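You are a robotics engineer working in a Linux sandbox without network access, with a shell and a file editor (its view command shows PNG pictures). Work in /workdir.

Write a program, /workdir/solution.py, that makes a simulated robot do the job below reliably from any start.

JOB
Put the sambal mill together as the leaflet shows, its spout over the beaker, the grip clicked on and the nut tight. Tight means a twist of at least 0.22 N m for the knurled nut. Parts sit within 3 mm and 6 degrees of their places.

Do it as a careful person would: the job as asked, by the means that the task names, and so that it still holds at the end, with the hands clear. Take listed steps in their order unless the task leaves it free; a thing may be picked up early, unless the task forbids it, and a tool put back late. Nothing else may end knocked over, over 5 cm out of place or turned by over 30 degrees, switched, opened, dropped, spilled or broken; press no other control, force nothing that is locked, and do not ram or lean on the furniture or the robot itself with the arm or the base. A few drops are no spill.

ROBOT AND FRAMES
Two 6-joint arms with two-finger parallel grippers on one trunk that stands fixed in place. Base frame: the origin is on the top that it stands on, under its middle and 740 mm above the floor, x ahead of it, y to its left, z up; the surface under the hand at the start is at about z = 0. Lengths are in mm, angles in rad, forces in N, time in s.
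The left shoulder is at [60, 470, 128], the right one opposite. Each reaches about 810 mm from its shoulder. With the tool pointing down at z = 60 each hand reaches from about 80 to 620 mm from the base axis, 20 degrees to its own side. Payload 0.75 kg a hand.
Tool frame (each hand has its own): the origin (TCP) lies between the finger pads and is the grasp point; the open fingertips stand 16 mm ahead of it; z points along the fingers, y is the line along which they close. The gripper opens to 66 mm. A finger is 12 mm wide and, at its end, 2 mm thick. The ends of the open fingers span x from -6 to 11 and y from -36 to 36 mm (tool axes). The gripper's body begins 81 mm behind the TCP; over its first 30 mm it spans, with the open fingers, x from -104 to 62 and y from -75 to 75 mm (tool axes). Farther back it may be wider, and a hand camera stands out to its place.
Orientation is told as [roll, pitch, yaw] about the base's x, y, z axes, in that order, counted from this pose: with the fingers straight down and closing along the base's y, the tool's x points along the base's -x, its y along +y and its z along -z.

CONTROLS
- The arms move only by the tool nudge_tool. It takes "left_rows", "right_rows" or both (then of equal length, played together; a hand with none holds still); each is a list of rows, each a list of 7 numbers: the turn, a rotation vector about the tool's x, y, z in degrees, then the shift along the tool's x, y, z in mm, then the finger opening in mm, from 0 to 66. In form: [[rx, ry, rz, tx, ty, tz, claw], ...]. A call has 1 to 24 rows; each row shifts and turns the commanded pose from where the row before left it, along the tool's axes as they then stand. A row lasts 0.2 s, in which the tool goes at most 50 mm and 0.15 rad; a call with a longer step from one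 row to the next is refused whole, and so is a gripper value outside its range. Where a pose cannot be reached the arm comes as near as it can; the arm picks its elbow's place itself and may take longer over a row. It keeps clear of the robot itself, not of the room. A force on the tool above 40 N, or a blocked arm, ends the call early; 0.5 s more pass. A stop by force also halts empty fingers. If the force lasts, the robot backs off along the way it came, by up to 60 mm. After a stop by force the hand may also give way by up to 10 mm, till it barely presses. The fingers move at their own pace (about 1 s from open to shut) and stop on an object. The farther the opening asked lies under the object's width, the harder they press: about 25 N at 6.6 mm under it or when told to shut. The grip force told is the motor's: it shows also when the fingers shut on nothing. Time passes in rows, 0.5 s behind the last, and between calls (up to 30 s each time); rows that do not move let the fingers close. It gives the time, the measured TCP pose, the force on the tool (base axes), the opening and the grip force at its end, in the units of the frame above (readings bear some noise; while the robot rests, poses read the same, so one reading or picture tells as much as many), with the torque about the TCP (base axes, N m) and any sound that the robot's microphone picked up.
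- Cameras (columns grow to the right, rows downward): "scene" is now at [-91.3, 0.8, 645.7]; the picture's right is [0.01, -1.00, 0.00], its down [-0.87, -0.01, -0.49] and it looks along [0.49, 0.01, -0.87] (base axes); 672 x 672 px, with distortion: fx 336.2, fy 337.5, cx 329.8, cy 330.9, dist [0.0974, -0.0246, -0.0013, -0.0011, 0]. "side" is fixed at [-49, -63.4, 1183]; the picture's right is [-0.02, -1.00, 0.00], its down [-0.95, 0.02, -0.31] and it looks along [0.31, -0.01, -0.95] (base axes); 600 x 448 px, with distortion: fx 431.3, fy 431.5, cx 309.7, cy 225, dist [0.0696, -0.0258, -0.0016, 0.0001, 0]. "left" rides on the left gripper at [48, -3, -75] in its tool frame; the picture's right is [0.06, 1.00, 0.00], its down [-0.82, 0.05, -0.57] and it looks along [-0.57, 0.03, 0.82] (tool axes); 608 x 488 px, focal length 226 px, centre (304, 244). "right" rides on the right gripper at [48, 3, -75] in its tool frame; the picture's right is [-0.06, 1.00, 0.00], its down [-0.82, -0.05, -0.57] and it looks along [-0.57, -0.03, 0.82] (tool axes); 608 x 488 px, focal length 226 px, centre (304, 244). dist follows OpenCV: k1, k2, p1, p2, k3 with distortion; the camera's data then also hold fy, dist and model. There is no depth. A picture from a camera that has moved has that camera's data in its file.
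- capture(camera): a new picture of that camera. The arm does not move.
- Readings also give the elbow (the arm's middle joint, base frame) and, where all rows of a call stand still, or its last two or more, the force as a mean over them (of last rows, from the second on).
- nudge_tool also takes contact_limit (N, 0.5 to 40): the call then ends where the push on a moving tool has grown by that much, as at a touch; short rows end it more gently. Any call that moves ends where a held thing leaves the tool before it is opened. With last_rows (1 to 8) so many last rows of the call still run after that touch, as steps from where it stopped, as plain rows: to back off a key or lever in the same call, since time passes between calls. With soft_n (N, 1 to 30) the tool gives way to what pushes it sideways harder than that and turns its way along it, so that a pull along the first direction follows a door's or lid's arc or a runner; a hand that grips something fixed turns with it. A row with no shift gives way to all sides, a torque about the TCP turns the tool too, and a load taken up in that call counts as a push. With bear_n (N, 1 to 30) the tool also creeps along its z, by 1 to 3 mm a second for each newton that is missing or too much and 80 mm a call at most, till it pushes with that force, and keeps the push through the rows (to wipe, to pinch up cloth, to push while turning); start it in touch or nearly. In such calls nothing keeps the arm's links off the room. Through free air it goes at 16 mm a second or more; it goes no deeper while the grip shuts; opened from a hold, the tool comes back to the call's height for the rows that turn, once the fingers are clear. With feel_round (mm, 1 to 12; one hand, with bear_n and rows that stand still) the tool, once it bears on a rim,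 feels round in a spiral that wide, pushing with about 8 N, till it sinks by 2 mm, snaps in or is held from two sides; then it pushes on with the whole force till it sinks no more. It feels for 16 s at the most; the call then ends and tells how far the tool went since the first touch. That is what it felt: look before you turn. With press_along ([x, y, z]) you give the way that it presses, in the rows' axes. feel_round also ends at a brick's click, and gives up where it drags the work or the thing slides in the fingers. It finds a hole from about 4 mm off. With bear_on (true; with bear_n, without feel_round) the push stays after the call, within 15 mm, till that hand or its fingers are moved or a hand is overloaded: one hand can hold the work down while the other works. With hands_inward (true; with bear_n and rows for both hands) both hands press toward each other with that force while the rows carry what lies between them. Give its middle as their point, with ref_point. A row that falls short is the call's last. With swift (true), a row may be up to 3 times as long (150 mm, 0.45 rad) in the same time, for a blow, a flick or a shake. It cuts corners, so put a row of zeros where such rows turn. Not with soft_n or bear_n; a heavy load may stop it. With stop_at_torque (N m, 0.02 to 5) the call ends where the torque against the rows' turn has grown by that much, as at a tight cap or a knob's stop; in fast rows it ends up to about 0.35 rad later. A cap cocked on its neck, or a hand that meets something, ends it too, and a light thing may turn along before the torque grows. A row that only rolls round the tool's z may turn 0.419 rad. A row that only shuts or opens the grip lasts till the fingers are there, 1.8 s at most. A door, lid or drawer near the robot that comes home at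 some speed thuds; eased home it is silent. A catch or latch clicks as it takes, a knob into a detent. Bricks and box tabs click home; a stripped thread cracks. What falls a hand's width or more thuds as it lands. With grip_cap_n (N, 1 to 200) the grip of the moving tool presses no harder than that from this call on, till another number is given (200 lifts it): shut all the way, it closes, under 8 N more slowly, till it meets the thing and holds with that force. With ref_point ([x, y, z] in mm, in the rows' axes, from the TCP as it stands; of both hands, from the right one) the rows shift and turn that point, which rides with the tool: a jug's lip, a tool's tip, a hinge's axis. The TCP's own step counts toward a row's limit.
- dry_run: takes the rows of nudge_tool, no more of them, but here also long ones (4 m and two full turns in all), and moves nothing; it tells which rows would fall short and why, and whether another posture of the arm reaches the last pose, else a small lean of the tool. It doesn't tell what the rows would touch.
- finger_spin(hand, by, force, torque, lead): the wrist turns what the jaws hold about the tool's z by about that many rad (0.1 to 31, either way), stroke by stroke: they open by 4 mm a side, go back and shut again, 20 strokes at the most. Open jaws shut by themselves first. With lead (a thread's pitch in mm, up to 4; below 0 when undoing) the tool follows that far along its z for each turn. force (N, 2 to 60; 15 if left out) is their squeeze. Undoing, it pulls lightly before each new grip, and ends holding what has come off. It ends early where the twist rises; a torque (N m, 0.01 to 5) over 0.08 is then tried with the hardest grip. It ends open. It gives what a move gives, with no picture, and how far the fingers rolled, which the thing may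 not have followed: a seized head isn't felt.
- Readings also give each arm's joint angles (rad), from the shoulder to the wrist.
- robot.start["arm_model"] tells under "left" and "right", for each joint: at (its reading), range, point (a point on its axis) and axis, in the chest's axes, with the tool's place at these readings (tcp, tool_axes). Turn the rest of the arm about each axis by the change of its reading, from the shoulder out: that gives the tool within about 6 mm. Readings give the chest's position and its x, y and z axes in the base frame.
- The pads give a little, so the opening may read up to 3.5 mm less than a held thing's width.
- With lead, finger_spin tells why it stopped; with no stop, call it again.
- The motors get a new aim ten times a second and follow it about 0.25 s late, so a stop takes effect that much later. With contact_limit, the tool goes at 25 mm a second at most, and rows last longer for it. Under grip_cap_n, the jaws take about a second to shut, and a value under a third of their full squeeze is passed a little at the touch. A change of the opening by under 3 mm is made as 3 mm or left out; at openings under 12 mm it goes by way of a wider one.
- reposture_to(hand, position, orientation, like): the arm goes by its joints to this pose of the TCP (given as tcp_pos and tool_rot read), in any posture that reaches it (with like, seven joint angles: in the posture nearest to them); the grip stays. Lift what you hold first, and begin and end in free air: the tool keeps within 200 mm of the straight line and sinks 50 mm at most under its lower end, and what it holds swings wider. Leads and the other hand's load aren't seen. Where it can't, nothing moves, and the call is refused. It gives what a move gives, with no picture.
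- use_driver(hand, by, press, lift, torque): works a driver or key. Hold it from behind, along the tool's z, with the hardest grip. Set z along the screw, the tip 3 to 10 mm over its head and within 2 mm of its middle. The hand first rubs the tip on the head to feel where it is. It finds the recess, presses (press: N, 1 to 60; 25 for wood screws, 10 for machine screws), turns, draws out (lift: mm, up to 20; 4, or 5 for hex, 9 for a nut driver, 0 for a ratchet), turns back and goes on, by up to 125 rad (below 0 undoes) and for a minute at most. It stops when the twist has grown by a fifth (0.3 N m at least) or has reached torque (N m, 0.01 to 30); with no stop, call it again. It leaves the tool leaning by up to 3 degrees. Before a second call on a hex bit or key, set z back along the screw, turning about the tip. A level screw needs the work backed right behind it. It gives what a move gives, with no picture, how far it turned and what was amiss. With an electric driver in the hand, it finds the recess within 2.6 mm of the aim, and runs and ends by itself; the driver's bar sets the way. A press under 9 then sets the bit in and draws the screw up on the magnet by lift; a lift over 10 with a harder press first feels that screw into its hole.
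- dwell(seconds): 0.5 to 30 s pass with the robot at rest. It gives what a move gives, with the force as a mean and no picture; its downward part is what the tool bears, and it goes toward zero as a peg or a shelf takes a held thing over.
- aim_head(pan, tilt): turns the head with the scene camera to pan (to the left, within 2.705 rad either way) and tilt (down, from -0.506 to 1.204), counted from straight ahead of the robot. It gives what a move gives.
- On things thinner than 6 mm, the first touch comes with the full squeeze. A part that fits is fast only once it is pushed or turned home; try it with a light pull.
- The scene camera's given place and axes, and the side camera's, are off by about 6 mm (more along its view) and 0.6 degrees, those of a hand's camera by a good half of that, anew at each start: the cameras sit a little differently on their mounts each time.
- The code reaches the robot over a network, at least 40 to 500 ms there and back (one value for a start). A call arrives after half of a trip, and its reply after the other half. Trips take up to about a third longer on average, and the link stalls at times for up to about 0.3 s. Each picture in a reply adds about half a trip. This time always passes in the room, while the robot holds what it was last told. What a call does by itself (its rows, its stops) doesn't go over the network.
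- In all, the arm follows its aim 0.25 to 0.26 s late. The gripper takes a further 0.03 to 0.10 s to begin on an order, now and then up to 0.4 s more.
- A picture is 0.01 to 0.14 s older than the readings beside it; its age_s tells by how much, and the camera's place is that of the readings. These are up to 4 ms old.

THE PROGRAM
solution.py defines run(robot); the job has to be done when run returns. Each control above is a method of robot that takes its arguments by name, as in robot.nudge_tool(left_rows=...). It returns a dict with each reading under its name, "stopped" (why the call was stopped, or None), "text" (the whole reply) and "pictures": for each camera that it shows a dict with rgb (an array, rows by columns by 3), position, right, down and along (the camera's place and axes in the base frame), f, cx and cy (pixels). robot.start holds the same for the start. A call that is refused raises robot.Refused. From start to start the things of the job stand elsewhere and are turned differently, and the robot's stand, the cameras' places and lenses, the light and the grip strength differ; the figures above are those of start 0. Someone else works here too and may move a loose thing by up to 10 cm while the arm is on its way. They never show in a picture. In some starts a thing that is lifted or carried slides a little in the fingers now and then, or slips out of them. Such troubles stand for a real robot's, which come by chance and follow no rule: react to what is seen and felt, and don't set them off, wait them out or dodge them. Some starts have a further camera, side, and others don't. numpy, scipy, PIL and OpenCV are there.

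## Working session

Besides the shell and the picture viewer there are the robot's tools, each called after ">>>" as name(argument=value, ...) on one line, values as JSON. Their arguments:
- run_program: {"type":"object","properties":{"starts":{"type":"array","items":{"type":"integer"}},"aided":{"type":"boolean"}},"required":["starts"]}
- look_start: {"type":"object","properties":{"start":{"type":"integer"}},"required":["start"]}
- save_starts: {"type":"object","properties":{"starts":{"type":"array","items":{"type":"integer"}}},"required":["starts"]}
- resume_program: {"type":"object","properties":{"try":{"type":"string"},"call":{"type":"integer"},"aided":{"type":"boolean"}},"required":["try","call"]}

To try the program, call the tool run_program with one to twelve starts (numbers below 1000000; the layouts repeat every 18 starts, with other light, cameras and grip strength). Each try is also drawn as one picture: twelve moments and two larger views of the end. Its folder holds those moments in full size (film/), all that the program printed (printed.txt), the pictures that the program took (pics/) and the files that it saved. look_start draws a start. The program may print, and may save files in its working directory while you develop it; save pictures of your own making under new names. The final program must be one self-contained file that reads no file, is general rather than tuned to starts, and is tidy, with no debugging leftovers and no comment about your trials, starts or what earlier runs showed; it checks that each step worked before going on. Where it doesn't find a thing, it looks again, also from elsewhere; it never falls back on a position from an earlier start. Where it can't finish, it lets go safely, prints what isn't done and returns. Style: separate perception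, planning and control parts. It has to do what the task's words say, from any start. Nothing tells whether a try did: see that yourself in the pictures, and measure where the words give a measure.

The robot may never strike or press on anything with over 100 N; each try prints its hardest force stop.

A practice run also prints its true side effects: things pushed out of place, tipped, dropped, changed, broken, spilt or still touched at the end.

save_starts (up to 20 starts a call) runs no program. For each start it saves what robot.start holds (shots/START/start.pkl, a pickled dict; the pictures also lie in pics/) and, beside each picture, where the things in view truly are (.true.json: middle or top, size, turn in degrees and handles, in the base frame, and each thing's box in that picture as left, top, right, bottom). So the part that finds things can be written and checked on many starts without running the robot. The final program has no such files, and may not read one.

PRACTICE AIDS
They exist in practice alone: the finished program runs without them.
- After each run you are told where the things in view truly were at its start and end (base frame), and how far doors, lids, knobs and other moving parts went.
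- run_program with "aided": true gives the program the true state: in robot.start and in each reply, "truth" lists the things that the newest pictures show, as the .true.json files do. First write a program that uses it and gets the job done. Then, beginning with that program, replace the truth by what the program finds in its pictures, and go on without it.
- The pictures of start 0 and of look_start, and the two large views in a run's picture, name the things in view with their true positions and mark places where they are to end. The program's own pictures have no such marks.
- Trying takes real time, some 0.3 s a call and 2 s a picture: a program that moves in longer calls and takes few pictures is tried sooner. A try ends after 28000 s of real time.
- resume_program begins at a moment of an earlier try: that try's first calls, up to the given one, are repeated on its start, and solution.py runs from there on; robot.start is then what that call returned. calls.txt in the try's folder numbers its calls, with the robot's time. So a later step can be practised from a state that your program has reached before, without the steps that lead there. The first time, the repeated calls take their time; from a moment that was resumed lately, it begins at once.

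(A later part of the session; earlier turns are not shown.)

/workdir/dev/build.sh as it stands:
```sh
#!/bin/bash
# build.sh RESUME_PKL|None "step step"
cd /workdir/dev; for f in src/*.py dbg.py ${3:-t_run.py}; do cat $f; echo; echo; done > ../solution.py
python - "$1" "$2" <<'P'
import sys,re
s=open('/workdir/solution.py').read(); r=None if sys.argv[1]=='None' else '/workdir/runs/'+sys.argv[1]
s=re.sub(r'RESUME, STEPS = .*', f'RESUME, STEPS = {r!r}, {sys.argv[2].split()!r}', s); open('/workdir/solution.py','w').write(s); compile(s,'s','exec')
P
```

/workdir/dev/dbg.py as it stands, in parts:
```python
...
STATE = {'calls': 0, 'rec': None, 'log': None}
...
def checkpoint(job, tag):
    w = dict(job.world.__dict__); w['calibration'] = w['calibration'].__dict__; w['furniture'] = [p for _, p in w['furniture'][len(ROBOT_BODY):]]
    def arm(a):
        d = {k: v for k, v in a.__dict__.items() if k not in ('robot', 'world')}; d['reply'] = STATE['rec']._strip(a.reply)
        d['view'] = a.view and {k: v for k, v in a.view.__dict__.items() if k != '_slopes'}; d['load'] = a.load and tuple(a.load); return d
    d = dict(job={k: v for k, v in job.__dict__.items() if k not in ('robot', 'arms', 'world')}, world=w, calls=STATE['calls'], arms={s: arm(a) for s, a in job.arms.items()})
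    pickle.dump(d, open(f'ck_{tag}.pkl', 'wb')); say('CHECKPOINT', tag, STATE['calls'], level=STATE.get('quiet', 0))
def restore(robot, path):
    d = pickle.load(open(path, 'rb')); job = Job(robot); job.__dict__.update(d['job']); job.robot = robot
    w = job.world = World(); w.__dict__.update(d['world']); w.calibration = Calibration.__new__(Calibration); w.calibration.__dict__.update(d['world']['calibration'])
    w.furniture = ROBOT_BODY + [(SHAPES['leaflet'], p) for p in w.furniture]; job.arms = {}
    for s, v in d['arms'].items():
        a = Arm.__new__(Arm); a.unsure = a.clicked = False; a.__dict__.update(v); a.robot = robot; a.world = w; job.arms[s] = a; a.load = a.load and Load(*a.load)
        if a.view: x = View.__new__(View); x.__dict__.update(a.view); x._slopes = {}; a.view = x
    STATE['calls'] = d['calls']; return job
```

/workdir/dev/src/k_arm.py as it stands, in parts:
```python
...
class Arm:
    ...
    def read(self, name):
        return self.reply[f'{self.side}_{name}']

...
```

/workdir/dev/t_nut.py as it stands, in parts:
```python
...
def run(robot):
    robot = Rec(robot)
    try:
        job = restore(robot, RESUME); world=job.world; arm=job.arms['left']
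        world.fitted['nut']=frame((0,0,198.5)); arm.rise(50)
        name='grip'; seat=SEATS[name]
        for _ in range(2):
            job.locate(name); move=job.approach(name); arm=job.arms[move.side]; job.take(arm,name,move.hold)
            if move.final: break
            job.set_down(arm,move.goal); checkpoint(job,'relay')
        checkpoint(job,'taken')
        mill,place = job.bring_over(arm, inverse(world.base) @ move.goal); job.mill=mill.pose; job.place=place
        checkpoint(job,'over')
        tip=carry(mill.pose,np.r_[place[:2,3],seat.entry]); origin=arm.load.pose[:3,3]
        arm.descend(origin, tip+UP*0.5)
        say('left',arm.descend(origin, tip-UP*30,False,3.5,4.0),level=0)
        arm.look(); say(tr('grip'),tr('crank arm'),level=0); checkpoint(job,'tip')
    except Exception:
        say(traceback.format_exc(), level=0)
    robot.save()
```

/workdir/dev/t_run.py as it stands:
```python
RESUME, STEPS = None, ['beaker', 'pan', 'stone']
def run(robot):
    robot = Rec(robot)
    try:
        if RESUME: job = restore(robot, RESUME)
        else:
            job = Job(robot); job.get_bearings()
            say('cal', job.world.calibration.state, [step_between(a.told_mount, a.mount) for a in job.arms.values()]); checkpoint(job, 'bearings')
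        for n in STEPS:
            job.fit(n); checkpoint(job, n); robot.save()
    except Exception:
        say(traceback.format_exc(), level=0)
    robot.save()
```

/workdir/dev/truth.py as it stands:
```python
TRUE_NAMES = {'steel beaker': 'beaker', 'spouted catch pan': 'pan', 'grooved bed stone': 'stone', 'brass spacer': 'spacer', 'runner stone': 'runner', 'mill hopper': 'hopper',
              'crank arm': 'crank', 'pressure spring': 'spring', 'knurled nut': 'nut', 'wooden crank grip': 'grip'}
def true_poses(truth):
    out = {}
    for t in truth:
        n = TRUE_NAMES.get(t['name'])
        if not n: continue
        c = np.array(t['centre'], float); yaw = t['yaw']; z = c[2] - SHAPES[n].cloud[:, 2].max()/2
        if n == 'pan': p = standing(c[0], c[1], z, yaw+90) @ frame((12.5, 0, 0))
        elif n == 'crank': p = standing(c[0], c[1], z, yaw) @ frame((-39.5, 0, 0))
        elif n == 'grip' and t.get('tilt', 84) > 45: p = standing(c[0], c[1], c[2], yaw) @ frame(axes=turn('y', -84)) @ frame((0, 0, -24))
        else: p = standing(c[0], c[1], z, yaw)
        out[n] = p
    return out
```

```bash
cd /workdir/dev; cat src/c_vision.py src/d_survey.py src/e_hand.py
```

```text
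# ======================================================================================================
# Perception: pictures and the fitting of shapes to their edges
# ======================================================================================================

class View:
    """One picture with its camera."""

    def __init__(self, picture):
        self.rgb = np.asarray(picture['rgb'])[..., :3]
        axes = np.array([picture['right'], picture['down'], picture['along']], float).T
        self.pose = frame(picture['position'], Rotation.from_matrix(axes).as_matrix())
        self.focal = np.array([picture['f'], picture.get('fy', picture['f'])], float)
        self.centre = np.array([picture['cx'], picture['cy']], float) - 0.5
        self.dist = np.array(picture.get('dist', np.zeros(5)), float)
        self.size = np.array(self.rgb.shape[1::-1])
        self.blocked = np.zeros(self.rgb.shape[:2], bool)
        self._slopes = {}

    @property
    def eye(self):
        return self.pose[:3, 3]

    def project(self, points):
        local = (np.asarray(points, float) - self.eye) @ self.pose[:3, :3]
        flat = local[..., :2] / np.maximum(local[..., 2:], 1.0)
        if self.dist.any():
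            k1, k2, p1, p2, k3 = self.dist
            x, y = flat[..., 0], flat[..., 1]
            rr = np.minimum(x * x + y * y, 3.0)
            gain = 1 + rr * (k1 + rr * (k2 + rr * k3))
            flat = np.stack([x * gain + 2 * p1 * x * y + p2 * (rr + 2 * x * x),
                             y * gain + 2 * p2 * x * y + p1 * (rr + 2 * y * y)], -1)
        return flat * self.focal + self.centre

    def rays(self, pixels):
        flat = (np.asarray(pixels, float).reshape(-1, 2) - self.centre) / self.focal
        if self.dist.any():
            flat = cv2.undistortPoints(flat[:, None], np.eye(3), self.dist)[:, 0]
        return unit(np.c_[flat, np.ones(len(flat))] @ self.pose[:3, :3].T)

    def on_level(self, pixels, z):
        rays = self.rays(pixels)
        return self.eye + rays * ((z - self.eye[2]) / np.minimum(rays[:, 2], -1e-3))[:, None]

    def shows(self, pixels, border=3):
        inside = ((pixels > border) & (pixels < self.size - 1 - border)).all(-1)
        at = np.clip(np.round(pixels), 0, self.size - 1).astype(np.intp)
        return inside & ~self.blocked[at[..., 1], at[..., 0]]

    def slopes(self, blur):
        """Structure tensor (xx, xy, yy) of the colour slopes in units of the grain's slope, and the grey slopes."""
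        if blur not in self._slopes:
            tone = cv2.GaussianBlur(np.sqrt(self.rgb.astype(np.float32) + 6), (0, 0), blur)
            grey = tone.mean(2, keepdims=True)
            tone = np.concatenate([grey, 1.2 * (tone - grey)], 2)
            gx, gy = (cv2.Scharr(tone, cv2.CV_32F, dx, 1 - dx, scale=1 / 32) for dx in (1, 0))
            tensor = np.dstack([(gx * gx).sum(2), (gx * gy).sum(2), (gy * gy).sum(2)])
            grain = max(float(np.median(tensor[..., 0] + tensor[..., 2])) / 2, (0.012 / blur) ** 2)
            self._slopes[blur] = tensor / grain, np.dstack([gx[..., 0], gy[..., 0]])
        return self._slopes[blur]

    def contrast(self, pixels, normals, signed, blur):
        """How sharply the picture changes across the given normals (pixels: rows by columns by 2)."""
        where = pixels.astype(np.float32)
        tensor, grey = (cv2.remap(layer, where[..., 0], where[..., 1], cv2.INTER_LINEAR) for layer in self.slopes(blur))
        nx, ny = normals[..., 0], normals[..., 1]
        across = tensor[..., 0] * nx * nx + 2 * tensor[..., 1] * nx * ny + tensor[..., 2] * ny * ny
        along = tensor[..., 0] + tensor[..., 2] - across
        return np.sqrt(np.maximum(across - 2.0 * along, 0)) * ~(signed & ((grey * normals).sum(-1) < 0))


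def edge_worth(contrast):
    """From 0 for grain to 1 for a plain edge."""
    return contrast ** 2 / (contrast ** 2 + 6.0 ** 2)


class Trace:
    """The edges of a shape that one view can see, in the shape's frame."""

    def __init__(self, view, shape, pose, others=()):
        eye = carry(inverse(pose), view.eye)
        edges = shape.edges(eye)
        world = carry(pose, edges.points)
        keep = view.shows(view.project(world)) & ((world - view.eye) @ view.pose[:3, 2] > 20)
        keep[keep] = ~shape.hides(edges.points[keep], eye)
        for other, other_pose in others:
            back = inverse(other_pose)
            keep[keep] = ~other.hides(carry(back, world[keep]), carry(back, view.eye))
        self.view, self.points, self.tangents, self.signed = view, edges.points[keep], edges.tangents[keep], edges.signed[keep]
        self.lengths = np.minimum(self.place(pose)[3] * edges.spans[keep], 4.0) * edges.weights[keep]
        self.labels = edges.labels[keep]  # DEV

    def place(self, pose):
        """World points, their pixels, the edges' normals in the picture and pixels per mm along the edges."""
        world = carry(pose, self.points)
        pixels = self.view.project(world)
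        along = (self.view.project(world + 0.1 * self.tangents @ pose[:3, :3].T) - pixels) * 10
        return world, pixels, unit(along)[:, ::-1] * (1, -1), np.linalg.norm(along, axis=1)

    def score(self, pose, blur=0.8):
        """The share of the edges' length that the picture bears out."""
        if not len(self.points):
            return 0.0
        _, pixels, normals, _ = self.place(pose)
        worth = edge_worth(self.view.contrast(pixels[None], normals[None], self.signed, blur)[0])
        return float(worth @ self.lengths / self.lengths.sum())

    def match(self, pose, spread):
        """For each point the offset to the likeliest edge across it, its weight and its change per pose step."""
        world, pixels, normals, _ = self.place(pose)
        offsets = np.arange(-2.5 * spread - 1, 2.5 * spread + 1.01, 0.5)
        contrast = self.view.contrast(pixels[:, None] + offsets[:, None] * normals[:, None], normals[:, None],
                                      self.signed[:, None], 0.8 if spread < 3 else 1.4)
        before, here, after = contrast[:, :-2], contrast[:, 1:-1], contrast[:, 2:]
        peak = (here >= before) & (here > after)
        where = offsets[1:-1] + 0.25 * (after - before) / np.maximum(2 * here - before - after, 1e-6) * peak
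        merit = peak * edge_worth(here) * np.exp(-0.5 * (where / spread) ** 2)
        best = np.argmax(merit * (1 + 0.15 * np.log1p(here)), 1)
        rows = np.arange(len(best))
        pull = np.stack([((self.view.project(world + 0.1 * axis) - pixels) * normals).sum(1) * 10
                         for axis in np.eye(3)], 1)
        change = np.c_[pull, np.radians(np.cross(world - pose[:3, 3], pull))]
        return where[rows, best], merit[rows, best] * self.lengths, change


class Fit:
    """A fitted pose, the share of its edges that were found, their length in pixels and the pose's covariance."""

    def __init__(self, pose, score, length, covariance):
        self.pose, self.score, self.length, self.covariance = pose, score, length, covariance

    @property
    def evidence(self):
        """Unlike the score, this does not gain by hiding edges."""
        return (self.score - 0.3) * self.length


def fit_shape(view, shape, pose, doubt, others=(), spreads=(4, 3, 2, 2, 1.3, 1.3, 0.9, 0.9), prior=None):
    """Moves the pose till the shape's edges lie on the picture's.

    doubt holds the six standard deviations (or the covariance) of the prior pose, by default the given one.
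    """
    prior = pose if prior is None else prior
    doubt = np.asarray(doubt, float)
    belief = np.diag(1 / doubt ** 2) if doubt.ndim == 1 else np.linalg.inv(doubt)
    known = belief
    for count, spread in enumerate(spreads):
        if count % 3 == 0:
            trace = Trace(view, shape, pose, others)
            if len(trace.points) < 8:
                return Fit(pose, 0.0, 0.0, np.linalg.inv(belief))
        offsets, weights, change = trace.match(pose, spread)
        weights = weights * 0.4 / max(spread, 1.0)
        known = belief + change.T @ (change * weights[:, None])
        pull = change.T @ (weights * offsets) + belief @ step_between(pose, prior)
        pose = stepped(pose, np.linalg.solve(known, pull))
    return Fit(pose, trace.score(pose), float(trace.lengths.sum()), np.linalg.inv(known))


def probe_shape(view, shape, pose, scatter, doubt, others=(), prior=None, tries=300, keep=4):
    """Tries poses scattered (by this covariance) round the given one and fits the likeliest ones closely."""
    trace = Trace(view, shape, pose, others)
    steps = np.random.default_rng(0).multivariate_normal(np.zeros(6), scatter, tries, method='eigh')
    starts = sorted((stepped(pose, step) for step in steps), key=lambda start: -trace.score(start, 1.1))
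    prior = pose if prior is None else prior
    fits = [fit_shape(view, shape, start, doubt, others, (1.5, 1.2, 0.9), prior) for start in [pose] + starts[:keep]]
    return fit_shape(view, shape, max(fits, key=lambda fit: fit.evidence).pose, doubt, others, (1.2, 0.9, 0.9), prior)


def spun(pose, yaws):
    """The pose turned about the upright through its origin by each of the yaws."""
    return [frame(pose[:3, 3], turn('z', yaw) @ pose[:3, :3]) for yaw in yaws]


def seek_shape(view, shape, starts, doubt, reach, others=(), keep=3):
    """Tries the shape within reach of each of the poses in starts and fits the likeliest tries."""
    step = 1.6 * np.linalg.norm(starts[0][:3, 3] - view.eye) / view.focal[0]
    line = np.arange(-int(reach / step), int(reach / step) + 1) * step
    shifts = np.stack(np.broadcast_arrays(line[:, None], line, 0.0), -1)
    tries = []
    for start in starts:
        trace = Trace(view, shape, start, others)
        if len(trace.points) < 8:
            continue
        some = slice(None, None, 1 + len(trace.points) // 140)
        world, _, normals, _ = trace.place(start)
        pixels = view.project(world[some] + shifts.reshape(-1, 1, 3))
        worth = edge_worth(view.contrast(pixels, normals[some], trace.signed[some], 1.4) * 0.4) * view.shows(pixels)
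        scores = (worth.mean(1).reshape(shifts.shape[:2]) - 0.1) * trace.lengths.sum() ** 0.5
        for at in zip(*np.nonzero(scores == ndimage.maximum_filter(scores, 5))):
            tries.append((scores[at], start, shifts[at]))
    tries.sort(key=lambda entry: -entry[0])
    fits = [fit_shape(view, shape, shifted(start, shift), doubt, others) for _, start, shift in tries[:keep]]
    return max(fits, key=lambda fit: fit.evidence, default=Fit(starts[0], 0.0, 0.0, np.eye(6)))


def silhouette(view, shape, pose, border=0):
    """The pixels that a thing covers, its holes included, and a border round them."""
    covered = np.zeros(view.blocked.shape, np.uint8)
    pixels = np.round(view.project(carry(pose, shape.cloud))).astype(np.int32)
    for first, last in shape.pieces:
        cv2.fillConvexPoly(covered, cv2.convexHull(np.clip(pixels[first:last], -2000, 2000)), 1)
    return cv2.dilate(covered, np.ones((2 * border + 1,) * 2, np.uint8)) > 0


# ======================================================================================================
# Perception: finding the things on the table
# ======================================================================================================

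TABLE_X, TABLE_Y, CELL = (-190.0, 720.0), (-580.0, 580.0), 2.5
TABLE_GRID = np.stack(np.meshgrid(np.arange(*TABLE_X, CELL), np.arange(*TABLE_Y, CELL), indexing='ij'), -1)

# Of each part: its colour, the radius and height of its bulk, and the yaws at which it looks different.
LOOKS = {'beaker': ('grey', 26, 36, (0,)), 'pan': ('grey', 52, 20, range(0, 360, 12)),
         'stone': ('dark', 28, 14, range(0, 90, 15)), 'spacer': ('brass', 9, 6, (0,)),
         'runner': ('dark', 29, 18, (0, 15, 30, 45)), 'hopper': ('grey', 48, 36, (0,)),
         'crank': ('green', 16, 9, range(0, 360, 8)), 'spring': ('grey', 10, 9, (0,)), 'nut': ('brass', 16, 9, (0,)),
         'grip': ('wood', 16, 14, range(0, 360, 15))}
RESTING_DOUBT = (6, 6, 2, 0.6, 0.6, 6)
LYING = frame((0, 0, 14.0), turn('y', -84)) @ frame((0, 0, -24))


def at_rest(name):
    """A part's pose on the table, before it is shifted and turned."""
    return LYING if name == 'grip' else np.eye(4)


def ramp(values, low, high):
    return np.clip((values - low) / (high - low), 0, 1).astype(np.float32)


def from_above(view, layer, z):
    """A layer of the picture, laid out on the table's grid at this height."""
    pixels = view.project(np.dstack([TABLE_GRID, np.full(TABLE_GRID.shape[:2], z)])).astype(np.float32)
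    return cv2.remap(layer.astype(np.float32), pixels[..., 0], pixels[..., 1], cv2.INTER_LINEAR)


def colour_layers(view):
    """How much each pixel looks like each material, judged against the bare table around it."""
    tone = np.log(cv2.GaussianBlur(view.rgb.astype(np.float32), (0, 0), 0.7) + 3)
    tone = np.dstack([tone.mean(2), tone[..., 0] - tone[..., 1], tone[..., 1] - tone[..., 2]])
    spots = view.project(np.dstack([TABLE_GRID, np.zeros(TABLE_GRID.shape[:2])])[20:-80:3, 40:-40:3].reshape(-1, 3))
    spots = np.round(spots[view.shows(spots)]).astype(np.intp)
    table = np.median(tone[spots[:, 1], spots[:, 0]], 0)
    for limits in ((0.3, 0.06, 0.08), (0.12, 0.04, 0.05)):
        bare = ((np.abs(tone - table) < limits).all(2) & ~view.blocked).astype(np.float32)[..., None]
        sums = cv2.blur(cv2.blur(np.dstack([tone * bare, bare]), (61, 61)), (61, 61))
        table = (sums[..., :3] + 0.02 * table) / (sums[..., 3:] + 0.02)
    light, red, yellow = np.moveaxis(tone - table, 2, 0)
    grey = ramp(np.abs(red), 0.16, 0.1) * ramp(yellow, 0.16, 0.08) * ramp(light + 2 * yellow, -0.16, -0.36)
    layers = {'grey': grey, 'dark': grey * ramp(light, -0.35, -0.55), 'green': ramp(red, -0.12, -0.25),
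              'brass': ramp(yellow - red, 0.05, 0.2) * ramp(red, -0.02, 0.05),
              'wood': ramp(red, 0.16, 0.28) * ramp(red, 0.9, 0.7) * ramp(yellow - red, 0.15, 0.0),
              'any': np.maximum(ramp(light, -0.25, -0.45), ramp(np.hypot(red, yellow), 0.12, 0.2))}
    return {name: layer * ~view.blocked for name, layer in layers.items()}


def peaks(scores, count, floor, apart):
    """Table positions of the highest local peaks."""
    found = np.argwhere((scores == ndimage.maximum_filter(scores, int(apart / CELL))) & (scores > floor))
    found = found[np.argsort(-scores[found[:, 0], found[:, 1]])[:count]]
    return TABLE_GRID[found[:, 0], found[:, 1]]


def disc_mean(grid, radius):
    size = 2 * int(round(radius / CELL)) + 1
    disc = cv2.getStructuringElement(cv2.MORPH_ELLIPSE, (size, size)).astype(np.float32)
    return cv2.filter2D(grid, -1, disc / disc.sum())


def covered_by(view, things, border):
    return np.any([silhouette(view, shape, pose, border) for shape, pose in things], 0)


def find_base(view):
    """The base's fit in a picture of the whole table, or None."""
    green = from_above(view, colour_layers(view)['green'], PLATE_TOP)
    middles = peaks(disc_mean(green, 70), 1, 0.3, 100)
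    if not len(middles):
        return None
    starts = [standing(*middles[0], 0, yaw) @ frame((25, 0, 0)) for yaw in range(0, 360, 6)]
    bare = Group([(SHAPES[name], np.eye(4), 1.0) for name in ('base', 'spindle')])
    fit = seek_shape(view, bare, starts, (10, 10, 6, 0.7, 0.7, 4), 36, ROBOT_BODY, keep=5)
    return fit if fit.score > 0.3 else None


def find_leaflet(view, base):
    """The pose of the leaflet, which leans somewhere behind the base, or None."""
    starts = [standing(base[0, 3] + 200, y, 0, yaw) @ frame(axes=turn('y', 26))
              for y in (-280, 0, 280) for yaw in (-4, 0, 4)]
    fit = seek_shape(view, SHAPES['leaflet'], starts, (10, 10, 4, 0.7, 2, 4), 145, keep=5)
    return fit.pose if fit.score > 0.3 else None


def find_clutter(view, known):
    """Points that stand for whatever else lies on the table."""
    strange = colour_layers(view)['any'] * ~covered_by(view, known, 9)
    cells = TABLE_GRID[::4, ::4][(disc_mean(from_above(view, strange, 10), 8) > 0.5)[::4, ::4]]
    return np.vstack([np.c_[cells, np.full(len(cells), z)] for z in (10, 30, 50)])


class Search:
    """Seeks parts in one picture; known lists the (shape, pose) of all that stands fixed."""

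    def __init__(self, view, known):
        self.view, self.known, self.free = view, known, ~covered_by(view, known, 2)
        self.layers = {name: layer * self.free for name, layer in colour_layers(view).items()}

    def shown(self, name, pose):
        """The share of a part so placed that the picture would show."""
        pixels = self.view.project(carry(pose, SHAPES[name].cloud))
        at = np.round(pixels[self.view.shows(pixels)]).astype(np.intp)
        return self.free[at[:, 1], at[:, 0]].sum() / len(pixels)

    def merit(self, name, fit):
        """How well the edges and the colours inside and round a fit bear it out."""
        outline, near, wide = (silhouette(self.view, SHAPES[name], fit.pose, border) for border in (0, 2, 5))
        inside, outside = outline & self.free & ~self.view.blocked, wide & ~near
        if not inside.any() or not outside.any():
            return 0.0
        layer = self.layers[LOOKS[name][0]]
        filled = min(1.0, layer[inside].mean() / 0.45)
        return fit.score * min(1.0, 1.6 * self.shown(name, fit.pose)) * filled * (1 - layer[outside].mean()) ** 2

    def recheck(self, name, pose):
        """(merit, name, pose) of a part near where it is supposed to be."""
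        fit = seek_shape(self.view, SHAPES[name], [pose], RESTING_DOUBT, 9, self.known, keep=2)
        return self.merit(name, fit), name, fit.pose

    def sightings(self, name):
        """(merit, name, pose) wherever the part may be."""
        colour, radius, height, _ = LOOKS[name]
        grid = from_above(self.view, self.layers[colour], height)
        around = from_above(self.view, np.maximum(self.layers[colour], self.layers['any']), height)
        near, wide = 1.1 * radius + 5, 1.5 * radius + 14
        rim = (disc_mean(around, wide) * wide ** 2 - disc_mean(around, near) * near ** 2) / (wide ** 2 - near ** 2)
        starts = [standing(x, y) @ at_rest(name)
                  for x, y in peaks(disc_mean(grid, radius) - rim, 5, 0.12, 2 * radius)]
        fits = [seek_resting(self.view, name, start, 10 + 0.15 * radius, self.known) for start in starts]
        return [(self.merit(name, fit), name, fit.pose) for fit in fits]


def share_out(found):
    """Gives each part at most one (merit, pose) and each place at most one part, so that the merits add up best."""
    names, places, best = sorted({name for _, name, _ in found}), [], {}
    for merit, name, pose in sorted(found, key=lambda entry: -entry[0]):
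        middle = middle_of(name, pose)[:2]
        near = [np.linalg.norm(middle - place) < 0.7 * (LOOKS[name][1] + radius) + 8 for place, radius in places]
        if not any(near):
            places.append((middle, LOOKS[name][1]))
        if merit > 0.25:
            best.setdefault((names.index(name), (near + [True]).index(True)), (merit, pose))
    merits = np.zeros((len(names), len(places)))
    for at, (merit, _) in best.items():
        merits[at] = merit ** 2
    return {names[row]: best[row, column] for row, column in zip(*linear_sum_assignment(-merits))
            if (row, column) in best}


def middle_of(name, pose):
    return carry(pose, (0, 0, SHAPES[name].high[2] / 2))


def seek_resting(view, name, start, reach, others, doubt=RESTING_DOUBT):
    """Seeks a part that rests on the table near the start, at any yaw."""
    middle = middle_of(name, start)
    starts = [frame(middle, turn('z', yaw)) @ shifted(start, -middle) for yaw in LOOKS[name][3]]
    return seek_shape(view, SHAPES[name], starts, doubt, reach, others, keep=3 if len(starts) < 5 else 6)
# ======================================================================================================
# Perception: the hands' cameras
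# ======================================================================================================

# Corners of the +y finger when shut: front and back of the tip, and a point up each of those two edges.
FINGER = np.array([(7.7, 0.3, 17.7), (-2.0, 0.0, 16.4), (16.4, 21.4, -27.0), (-25.6, 6.6, -48.1)])


def finger_corners(opening):
    return [(FINGER + (0, opening / 2, 0)) * (1, sign, 1) for sign in (-1, 1)]


def mask_fingers(view, hand, opening):
    """Marks the pixels that the fingers and their rail cover."""
    covered = np.zeros(view.blocked.shape, np.uint8)
    covered[-25:] = 1
    for corners, border in zip(finger_corners(opening), (0, view.size[0])):
        front, back, upper, lower = view.project(carry(hand, corners))
        outline = [back, front, upper, (border, upper[1] - 6), (border, view.size[1]), (lower[0], view.size[1]), lower]
        cv2.fillPoly(covered, [np.round(outline).astype(np.int32)], 1)
    view.blocked = cv2.dilate(covered, np.ones((5, 5), np.uint8)) > 0


def doubt_from_camera(camera, pose, shift, swing):
    """The covariance of a thing's pose that comes from doubt about the camera's place and axes."""
    lever = np.eye(6)
    lever[:3, 3:] = np.radians(np.cross(np.eye(3), pose[:3, 3] - camera[:3, 3])).T
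    return lever @ np.diag(np.repeat([shift, swing], 3) ** 2.0) @ lever.T


def fit_mount(picture, mount, opening):
    """Fits the fingers in a hand camera's picture; gives the camera's true pose on the hand and the fit's score."""
    view, fingers = View(picture), Shape(1.5)
    view.pose = mount
    for front, back, upper, lower in finger_corners(opening):
        for start, end in ((front, back), (front, upper), (back, lower)):
            fingers.line(start + 0.05 * (end - start), start + 0.88 * (end - start))
    doubt = doubt_from_camera(mount, np.eye(4), 3.5, 0.3)
    fit = seek_shape(view, fingers, [frame((0, 0, z)) for z in range(-9, 10, 3)], doubt, 9, keep=5)
    fit = fit_shape(view, fingers, fit.pose, doubt, spreads=(1.3, 1.0, 0.9), prior=np.eye(4))
    return inverse(fit.pose) @ mount, fit.score


class Calibration:
    """The offsets of the arms' joint readings and the base's place, as the hands' sights of the base tell them."""

    def __init__(self, base):
        self.prior = np.r_[base[:2, 3], yaw_of(base), np.zeros(12)]
        self.state, self.sights = self.prior, []

    @property
    def base(self):
        return standing(*self.state[:2], 0, self.state[2])

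    def offsets(self, side, state=None):
        first = 3 if side == 'left' else 9
        return (self.state if state is None else state)[first:first + 6]

    def count(self, side):
        return sum(sight[0] == side for sight in self.sights)

    def add(self, side, joints, view, fit):
        """Takes in a fit of the base, made with the arm at these joint angles."""
        doubt = 4 * fit.covariance + doubt_from_camera(view.pose, fit.pose, 1.0, 0.25)
        self.sights.append((side, joints - self.offsets(side), inverse(tool_pose(side, joints)) @ fit.pose,
                            np.linalg.cholesky(np.linalg.inv(doubt)).T))
        self.state = least_squares(self._misfit, self.state, loss='soft_l1', f_scale=2.0, max_nfev=12).x

    def _misfit(self, state):
        base = standing(*state[:2], 0, state[2])
        misses = [weight @ step_between(tool_pose(side, read + self.offsets(side, state)) @ seen, base)
                  for side, read, seen, weight in self.sights]
        return np.concatenate(misses + [(state - self.prior) / np.r_[8, 8, 1.5, np.full(12, 1.8)]])


def upright(pose):
    """The pose with its tilt taken out."""
    return frame(pose[:3, 3], aligning(pose[:3, 2], UP) @ pose[:3, :3])


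def without_spin(pose, like):
    """The pose turned about its own z till it differs from the other by a tilt alone."""
    return frame(pose[:3, 3], aligning(like[:3, 2], pose[:3, 2]) @ like[:3, :3])


def seek_held(view, name, hand, held, doubt, others):
    """Fits a part in the fingers; held is its supposed pose in the hand's frame and doubt is in the hand's axes.
    Where the picture agrees much better with a part that has slid, that fit is given."""
    shape, pose = SHAPES[name], hand @ held
    lever = np.eye(6)
    lever[:3, 3:] = np.radians(np.cross(np.eye(3), pose[:3, 3] - carry(hand, (3, 0, 10)))).T
    lever = lever @ np.kron(np.eye(2), hand[:3, :3])
    near, far = (lever @ np.diag(np.square(sizes)) @ lever.T for sizes in (doubt, (4, 0.8, 4, 2, 8, 2)))
    firm = probe_shape(view, shape, pose, near, near, others, tries=100, keep=2)
    slid = probe_shape(view, shape, pose, far, far, others, tries=500, keep=5)
    say('  firm/slid', firm.score, slid.score, step_between(firm.pose, slid.pose), level=2)
    fit = slid if slid.score > firm.score + 0.08 else firm
    if name in ROUND:
        fit.pose = without_spin(fit.pose, pose)
    return fit
```

```bash
cd /workdir/dev; sed -i "s/job = Job(robot); job.__dict__.update(d\['job'\])/job = Job.__new__(Job); job.handled = set(); job.__dict__.update(d['job'])/" dbg.py; grep -n "Job.__new__" dbg.py | cut -c1-150; ./build.sh 026_start0/ck_s17.pkl "" t_nut.py; cat lg.py sh.py | head -70
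```

```text
39:    d = pickle.load(open(path, 'rb')); job = Job.__new__(Job); job.handled = set(); job.__dict__.update(d['job']); job.robot = robot
import sys,glob,re
run=glob.glob(f'/workdir/runs/{sys.argv[1]}*')[0]; rs=[tuple(map(int,a.split('-'))) for a in sys.argv[2:] if a[0].isdigit()]; v='v' in sys.argv
for l in open(run+'/log.txt'):
    m=re.match(r'\[(\d+)\]( +)',l)
    if m and any(a<=int(m[1])<=b for a,b in rs) and (v or len(m[2])==1) and ' seen ' not in l: print(re.sub(r'\[ ','[',l.strip())[:140])
from tools import *
def draw(f,size=330,pad=25,full=False,bare=False,tip=0):
    d=pickle.load(open(f,'rb')); pic=d['pic']; v=loadv(pic); v.pose=d['cam']; v.blocked=np.unpackbits(d['blocked']).reshape(v.blocked.shape)>0
    it=[(SHAPES[d['name']],d['pose'])] if d['name']!='mill' else [(SHAPES[n],d['pose']@p) for n,p in d['fitted'].items()]; box=(60,0,548,488) if full else None
    if tip and d['name']=='mill': c=v.project(carry(d['pose'],UP*SPINDLE_TOP)).astype(int); box=(*(c-tip),*(c+tip))
    if bare:
        p=v.project(carry(d['pose'],it[0][0].cloud)); box=box or (*np.maximum(p.min(0)-pad,0).astype(int),*np.minimum(p.max(0)+pad,v.size).astype(int)); it=[]
    return overlay(v,it,others=[(SHAPES[n],p) for n,p in d['others']],size=size,pad=pad,box=box,text=os.path.basename(f)[:-4])
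if __name__=='__main__':
    run=glob.glob(f'/workdir/runs/{sys.argv[1]}*')[0]; a=sys.argv[2:]; o={k:eval(v) for k,v in (x.split('=') for x in a if '=' in x)}; a=[x for x in a if '=' not in x]; cols=o.pop('cols',4)
    fs=sorted(glob.glob(run+'/fits/*.pkl')); sel=[]
    for x in a:
        if '-' in x: lo,hi=map(int,x.split('-')); sel+=[f for f in fs if lo<=int(os.path.basename(f)[:4])<=hi]
        else: n,_,k=x.partition('_'); sel+=[f for f in fs if os.path.basename(f).startswith(f'{int(n):04d}_{k}')]
    if 'only' in o: k=o.pop('only'); sel=[f for f in sel if k in f]
    tile([draw(f,**o) for f in sel],'/workdir/v/a.png',cols)
```

>>> resume_program(try="026_start0", call=843, aided=true)

```text
start 0: the program ran to its end; ended at 1387 s after 20 calls; force stops 0; side effects: mill knob is still touched; picture: runs/031_start0/film.png
truly, at the start (base frame, mm): steel beaker middle [452.0, 362.0, 23.0], turned 81.0 degrees; spouted catch pan middle [360.0, 222.0, 14.0], turned 98.0 degrees; grooved bed stone middle [136.0, 192.0, 11.0], turned 44.0 degrees; brass spacer middle [237.0, 312.0, 5.0], turned 137.0 degrees; runner stone middle [242.0, -116.0, 40.0], turned -6.0 degrees; mill hopper middle [394.0, -116.0, 23.0], turned 91.0 degrees; crank arm middle [367.0, -318.0, 18.0], turned -66.0 degrees; pressure spring middle [522.0, 126.0, 9.0], turned -74.0 degrees; knurled nut middle [182.0, -227.0, 8.0], turned -113.0 degrees; wooden crank grip middle [456.0, 21.0, 14.0], turned 23.0 degrees; leaflet middle [625.0, -262.0, 133.0], turned -91.0 degrees
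truly, at the end (base frame, mm): steel beaker middle [250.0, 31.0, 33.0], turned 51.0 degrees; spouted catch pan middle [328.0, 30.0, 84.0], turned -90.0 degrees; grooved bed stone middle [341.0, 30.0, 85.0], turned 90.0 degrees; runner stone middle [341.0, 30.0, 137.0], turned 10.0 degrees; mill hopper middle [340.0, 29.0, 135.0], turned 121.0 degrees; crank arm middle [328.0, -7.0, 181.0], turned -110.0 degrees; pressure spring middle [342.0, 31.0, 190.0], turned -100.0 degrees; knurled nut middle [341.0, 30.0, 206.0], turned 17.0 degrees; wooden crank grip middle [455.0, 20.0, 74.0], turned 28.0 degrees; leaflet middle [625.0, -262.0, 133.0], turned -91.0 degrees; tomato middle [586.0, 335.0, 25.0], turned -10.0 degrees; enamel plate middle [611.0, 390.0, 8.0], turned -90.0 degrees; tomato middle [636.0, 390.0, 25.0], turned -50.0 degrees; tomato middle [591.0, 450.0, 24.0], turned -90.0 degrees
[863] Traceback (most recent call last):
  File "solution.py", line 2089, in run
    job.set_down(arm,move.goal); checkpoint(job,'relay')
    ~~~~~~~~~~~~^^^^^^^^^^^^^^^
  File "solution.py", line 1936, in set_down
    self.travel(arm, shifted(goal @ inverse(held), UP * (HOVER - 20)))
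    ~~~~~~~~~~~^^^^^^^^^^^^^^^^^^^^^^^^^^^^^^^^^^^^^^^^^^^^^^^^^^^^^^^
  File "solution.py", line 1646, in travel
    self.route(arm, pose)
    ~~~~~~~~~~^^^^^^^^^^^
  File "solution.py", line 1650, in route
    arm.go(*find_route(arm.side, arm.joints, joints_for(arm.side, pose), bulk, self.obstacles()))
            ~~~~~~~~~~^^^^^^^^^^^^^^^^^^^^^^^^^^^^^^^^^^^^^^^^^^^^^^^^^^^^^^^^^^^^^^^^^^^^^^^^^^
  File "solution.py", line 1153, in find_route
    raise Trouble('there is no free way for the arm')
<run_path>.Trouble: there is no free way for the arm
```

```bash
cd /workdir/dev; python lg.py 031 843-870; python sh.py 031 843-870 size=260 cols=4 pad=25
```

```text
[846] turn crank 0.67 271.36 -2.89
[846] plan grip right 5.72 False [36.9 56.86 51.12 53.32 67.79 -95.2 ] [33.01 26.58 110.54 61.93 60.11 -128.39]
[848] part grip 0.67 352.92 [-2.16 0.87 1.72 -0. -0. 3.4 ] [0.15 0.29 0.29]
[851] part grip 0.60 486.27 [0.38 -0.38 0.15 -0. -0. -2.03] [0.18 0.27 0.17]
[859] at [-0.22 0.57 0.95] [-0.11 0.39 -2.45]
[860] width 47.70 25.20
[863] held grip 0.64 368.01 [-0.29 0.52 1.17 0.55 -0.92 0.93]
[863] Traceback (most recent call last):
```

View /workdir/v/a.png

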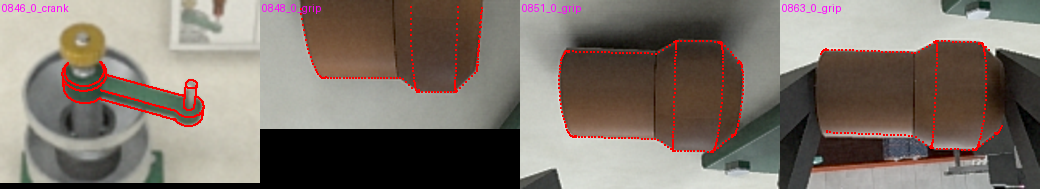

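```bash
cd /workdir/dev; cat tools.py | head -40; ls ../runs/031_start0 ../runs/031_start0/pics; cat ed.py
```

```text
import json, glob, pickle, sys, os, time
import numpy as np, cv2
from PIL import Image, ImageDraw
np.set_printoptions(suppress=True, precision=2, linewidth=170)
for _f in sorted(glob.glob('/workdir/dev/src/*.py')):
    exec(compile(open(_f).read(), _f, 'exec'))
def loadv(path):
    d = json.load(open(path.replace('.png', '.json'))); d['rgb'] = np.array(Image.open(path).convert('RGB'))
    return View(d)
def overlay(view, items, scale=3, box=None, pad=12, others=(), gamma=0.7, size=None, text=None):
    pix = []
    for k, (shape, pose) in enumerate(items):
        t = Trace(view, shape, pose, [o for j, o in enumerate(items) if j != k] + list(others))
        pix.append(t.place(pose)[1])
    if box is None:
        allp = np.vstack(pix)
        if len(allp) == 0: allp = np.array([[0, 0], view.size])
        lo = np.maximum(allp.min(0)-pad, 0).astype(int); hi = np.minimum(allp.max(0)+pad, view.size).astype(int)
        box = (*lo, *hi)
    if size: scale = size/max(box[2]-box[0], box[3]-box[1])
    im = Image.fromarray((255*(view.rgb/255.)**gamma).astype(np.uint8)).crop(box)
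    im = im.resize((int(im.width*scale), int(im.height*scale)), Image.BICUBIC)
    d = ImageDraw.Draw(im)
    for k, P in enumerate(pix):
        for u, v in (P+0.5-box[:2])*scale:
            d.rectangle((u-0.5, v-0.5, u+0.5, v+0.5), fill=[(255, 0, 0), (0, 80, 255), (255, 0, 255), (255, 255, 0)][k % 4])
    if text: d.text((2, 2), text, fill=(255, 0, 255))
    return im
def tile(ims, out, cols=4):
    w = max(i.width for i in ims); h = max(i.height for i in ims)
    W = Image.new('RGB', (w*min(cols, len(ims)), h*((len(ims)+cols-1)//cols)))
    for i, im in enumerate(ims): W.paste(im, ((i % cols)*w, (i//cols)*h))
    W.save(out)
def search(view, shape, pose, doubt, n=150, keep=6, others=(), seed=0):
    rng = np.random.default_rng(seed); tr = Trace(view, shape, pose, others)
    c = [stepped(pose, rng.normal(size=6)*doubt*0.8) for _ in range(n*10)]
    s = [tr.score(p, 1.4) for p in c]
    fits = [fit_shape(view, shape, c[i], doubt, others, prior=pose) for i in np.argsort(s)[::-1][:keep]]
    return max(fits, key=lambda f: f.score)
def report(shape, obs, spread=1.3):
../runs/031_start0:
calls.txt
film
film.png
fits
log.pkl
log.txt
pics
printed.txt
solution.py

../runs/031_start0/pics:
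917_scene.json
917_scene.png
919_right.json
919_right.png
922_right.json
922_right.png
934_right.json
934_right.png
def sub(p,*pairs):
    p='/workdir/dev/'+p; s=open(p).read()
    for a,b in zip(pairs[::2],pairs[1::2]):
        assert a in s,(p,a); s=s.replace(a,b)
    open(p,'w').write(s)
def between(p,a,b,new):
    p='/workdir/dev/'+p; s=open(p).read(); i=s.index(a); j=s.index(b,i) if b else len(s); open(p,'w').write(s[:i]+new+s[j:])
```

```bash
cd /workdir/dev; cat >> dbg.py <<'E'
def post_mortem(job, tag='fail'):
    import sys
    tb, frames = sys.exc_info()[2], []
    while tb:
        frames.append((tb.tb_frame.f_code.co_name, tb.tb_lineno, {k: v for k, v in tb.tb_frame.f_locals.items() if isinstance(v, (np.ndarray, float, int, str))})); tb = tb.tb_next
    pickle.dump(frames, open(f'pm_{tag}.pkl', 'wb')); STATE['quiet'] = 1; checkpoint(job, tag)
    say(' > '.join(f'{n}:{l}' for n, l, _ in frames[1:]), repr(sys.exc_info()[1]), level=0); say(traceback.format_exc(), level=2)
E
sed -i 's/say(traceback.format_exc(), level=0)/post_mortem(job)/' t_nut.py t_run.py
cat > off.py <<'E'
"""offline: job, frames = load('031')"""
from tools import *
exec(open('/workdir/dev/dbg.py').read())
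def say(*a, level=1): print(*a) if level < 2 else None
def show(*a, **k): pass
def load(run, tag='fail'):
    d = glob.glob(f'/workdir/runs/{run}*')[0]; job = restore(None, f'{d}/ck_{tag}.pkl')
    fr = pickle.load(open(f'{d}/pm_{tag}.pkl', 'rb')) if os.path.exists(f'{d}/pm_{tag}.pkl') else []
    return job, {n: l for n, _, l in fr}
E
grep -n "say\b\|def show" tools.py; ./build.sh 026_start0/ck_s17.pkl "" t_nut.py
```

```text
(no output)
```

>>> resume_program(try="026_start0", call=843)

```text
start 0: the program ran to its end; ended at 1469 s after 72 calls; force stops 0; side effects: mill knob is still touched; mill knob does not stay where it was left; picture: runs/032_start0/film.png
truly, at the start (base frame, mm): steel beaker middle [452.0, 362.0, 23.0], turned 81.0 degrees; spouted catch pan middle [360.0, 222.0, 14.0], turned 98.0 degrees; grooved bed stone middle [136.0, 192.0, 11.0], turned 44.0 degrees; brass spacer middle [237.0, 312.0, 5.0], turned 137.0 degrees; runner stone middle [242.0, -116.0, 40.0], turned -6.0 degrees; mill hopper middle [394.0, -116.0, 23.0], turned 91.0 degrees; crank arm middle [367.0, -318.0, 18.0], turned -66.0 degrees; pressure spring middle [522.0, 126.0, 9.0], turned -74.0 degrees; knurled nut middle [182.0, -227.0, 8.0], turned -113.0 degrees; wooden crank grip middle [456.0, 21.0, 14.0], turned 23.0 degrees; leaflet middle [625.0, -262.0, 133.0], turned -91.0 degrees
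truly, at the end (base frame, mm): steel beaker middle [250.0, 31.0, 33.0], turned 51.0 degrees; spouted catch pan middle [328.0, 30.0, 84.0], turned -90.0 degrees; grooved bed stone middle [341.0, 30.0, 85.0], turned 90.0 degrees; runner stone middle [341.0, 30.0, 137.0], turned 10.0 degrees; mill hopper middle [340.0, 29.0, 135.0], turned 121.0 degrees; crank arm middle [328.0, -7.0, 181.0], turned -110.0 degrees; pressure spring middle [342.0, 31.0, 190.0], turned -100.0 degrees; knurled nut middle [341.0, 30.0, 206.0], turned 17.0 degrees; wooden crank grip middle [311.0, -49.0, 221.0], turned -88.0 degrees; leaflet middle [625.0, -262.0, 133.0], turned -91.0 degrees; tomato middle [591.0, 450.0, 24.0], turned -90.0 degrees; tomato middle [586.0, 335.0, 25.0], turned -10.0 degrees
[879] CHECKPOINT relay 879
[899] CHECKPOINT taken 899
[906] CHECKPOINT over 906
[914] left 28.89
[915] [] []
[915] CHECKPOINT tip 915
```

```bash
cd /workdir/dev; python lg.py 032 843-915; python lg.py 032 906-915 v | grep down; python sh.py 032 880-915 size=250 cols=5 pad=25; cp ../v/a.png ../v/b.png
```

```text
[846] turn crank 0.67 271.36 -2.89
[846] plan grip right 5.72 False [36.9 56.86 51.12 53.32 67.79 -95.2 ] [33.01 26.58 110.54 61.93 60.11 -128.39]
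[848] part grip 0.69 351.02 [-2.08 0.81 1.64 -0. 0. 3.28] [0.15 0.29 0.29]
[851] part grip 0.61 473.27 [0.45 -0.27 0.26 0. -0. -2.05] [0.2 0.32 0.19]
[858] at [0.48 -0.2 1.44] [-0.19 0.08 -2.16]
[859] width 47.40 24.30
[862] held grip 0.65 377.91 [1.31 -1.51 2.43 1.28 -3.14 -0.91]
[879] CHECKPOINT relay 879
[882] turn crank 0.68 272.86 0.98
[882] plan grip right 1.26 True [60.95 12.63 119.1 -24.05 29.25 48.48] [39.16 8.16 102.58 66.6 59.35 82.35]
[884] part grip 0.67 403.24 [-0.23 2.32 0.42 0. -0. 0.7 ] [0.28 0.22 0.58]
[887] part grip 0.70 492.62 [-0.6 -0.02 1.13 -0. 0. 0.01] [0.23 0.18 0.3 ]
[895] at [-0.11 -0.52 0.93] [-0.59 0.59 0.44]
[896] width 28.50 25.10
[899] held grip 0.83 457.54 [0.08 0.06 1.19 0.7 -1.23 -0.48]
[899] CHECKPOINT taken 899
[903] held grip 0.74 458.50 [0.11 0.06 0.17 0.27 -0.08 0. ]
[903] mill 0.76 609.12 tip [1.01 1.09 -1.63] [-0.57 -0.22 -0.08]
[903] turn crank 0.38 99.04 -19.34
[903] mill 0.60 811.76 tip [0.99 0.51 -0.89] [-0.31 0.05 -1.08]
[905] held grip 0.78 458.76 [0.04 -0.18 0.03 -0.18 -0.06 0. ]
[905] mill 0.63 908.87 tip [0.21 0.11 -0.08] [-0.12 -0.19 -0.04]
[905] over [12.16 -4.61 2.06 -0.07 -0.13 -0.31]
[906] CHECKPOINT over 906
[914] left 28.89
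[915] [] []
[915] CHECKPOINT tip 915
[907]   down [1.05 -0.64 -22.26] 8.00 [-2.2 -1.4 1.9]
[908]   down [-0.87 -1.36 -17.45] 8.00 [-0.5 1.2 3.3]
[909]   down [-0.65 -0.09 -8.5 ] 8.00 [0.4 1.2 3.5]
[910]   down [-1.11 0.25 -4.53] 2.83 [1.8 0.3 2.5]
[911]   down [-0.8 0.71 -2.63] 2.00 [1.1 0.7 2.3]
[912]   down [0.98 -0.3 -0.47] 2.00 [3.1 1.2 3.2]
[913]   down [0.92 -0.67 -29.24] 4.00 [1.5 -1. 5.1]
[914]   down [1.12 -1.49 -28.89] 4.00 [0.6 -1.6 7.4]
```

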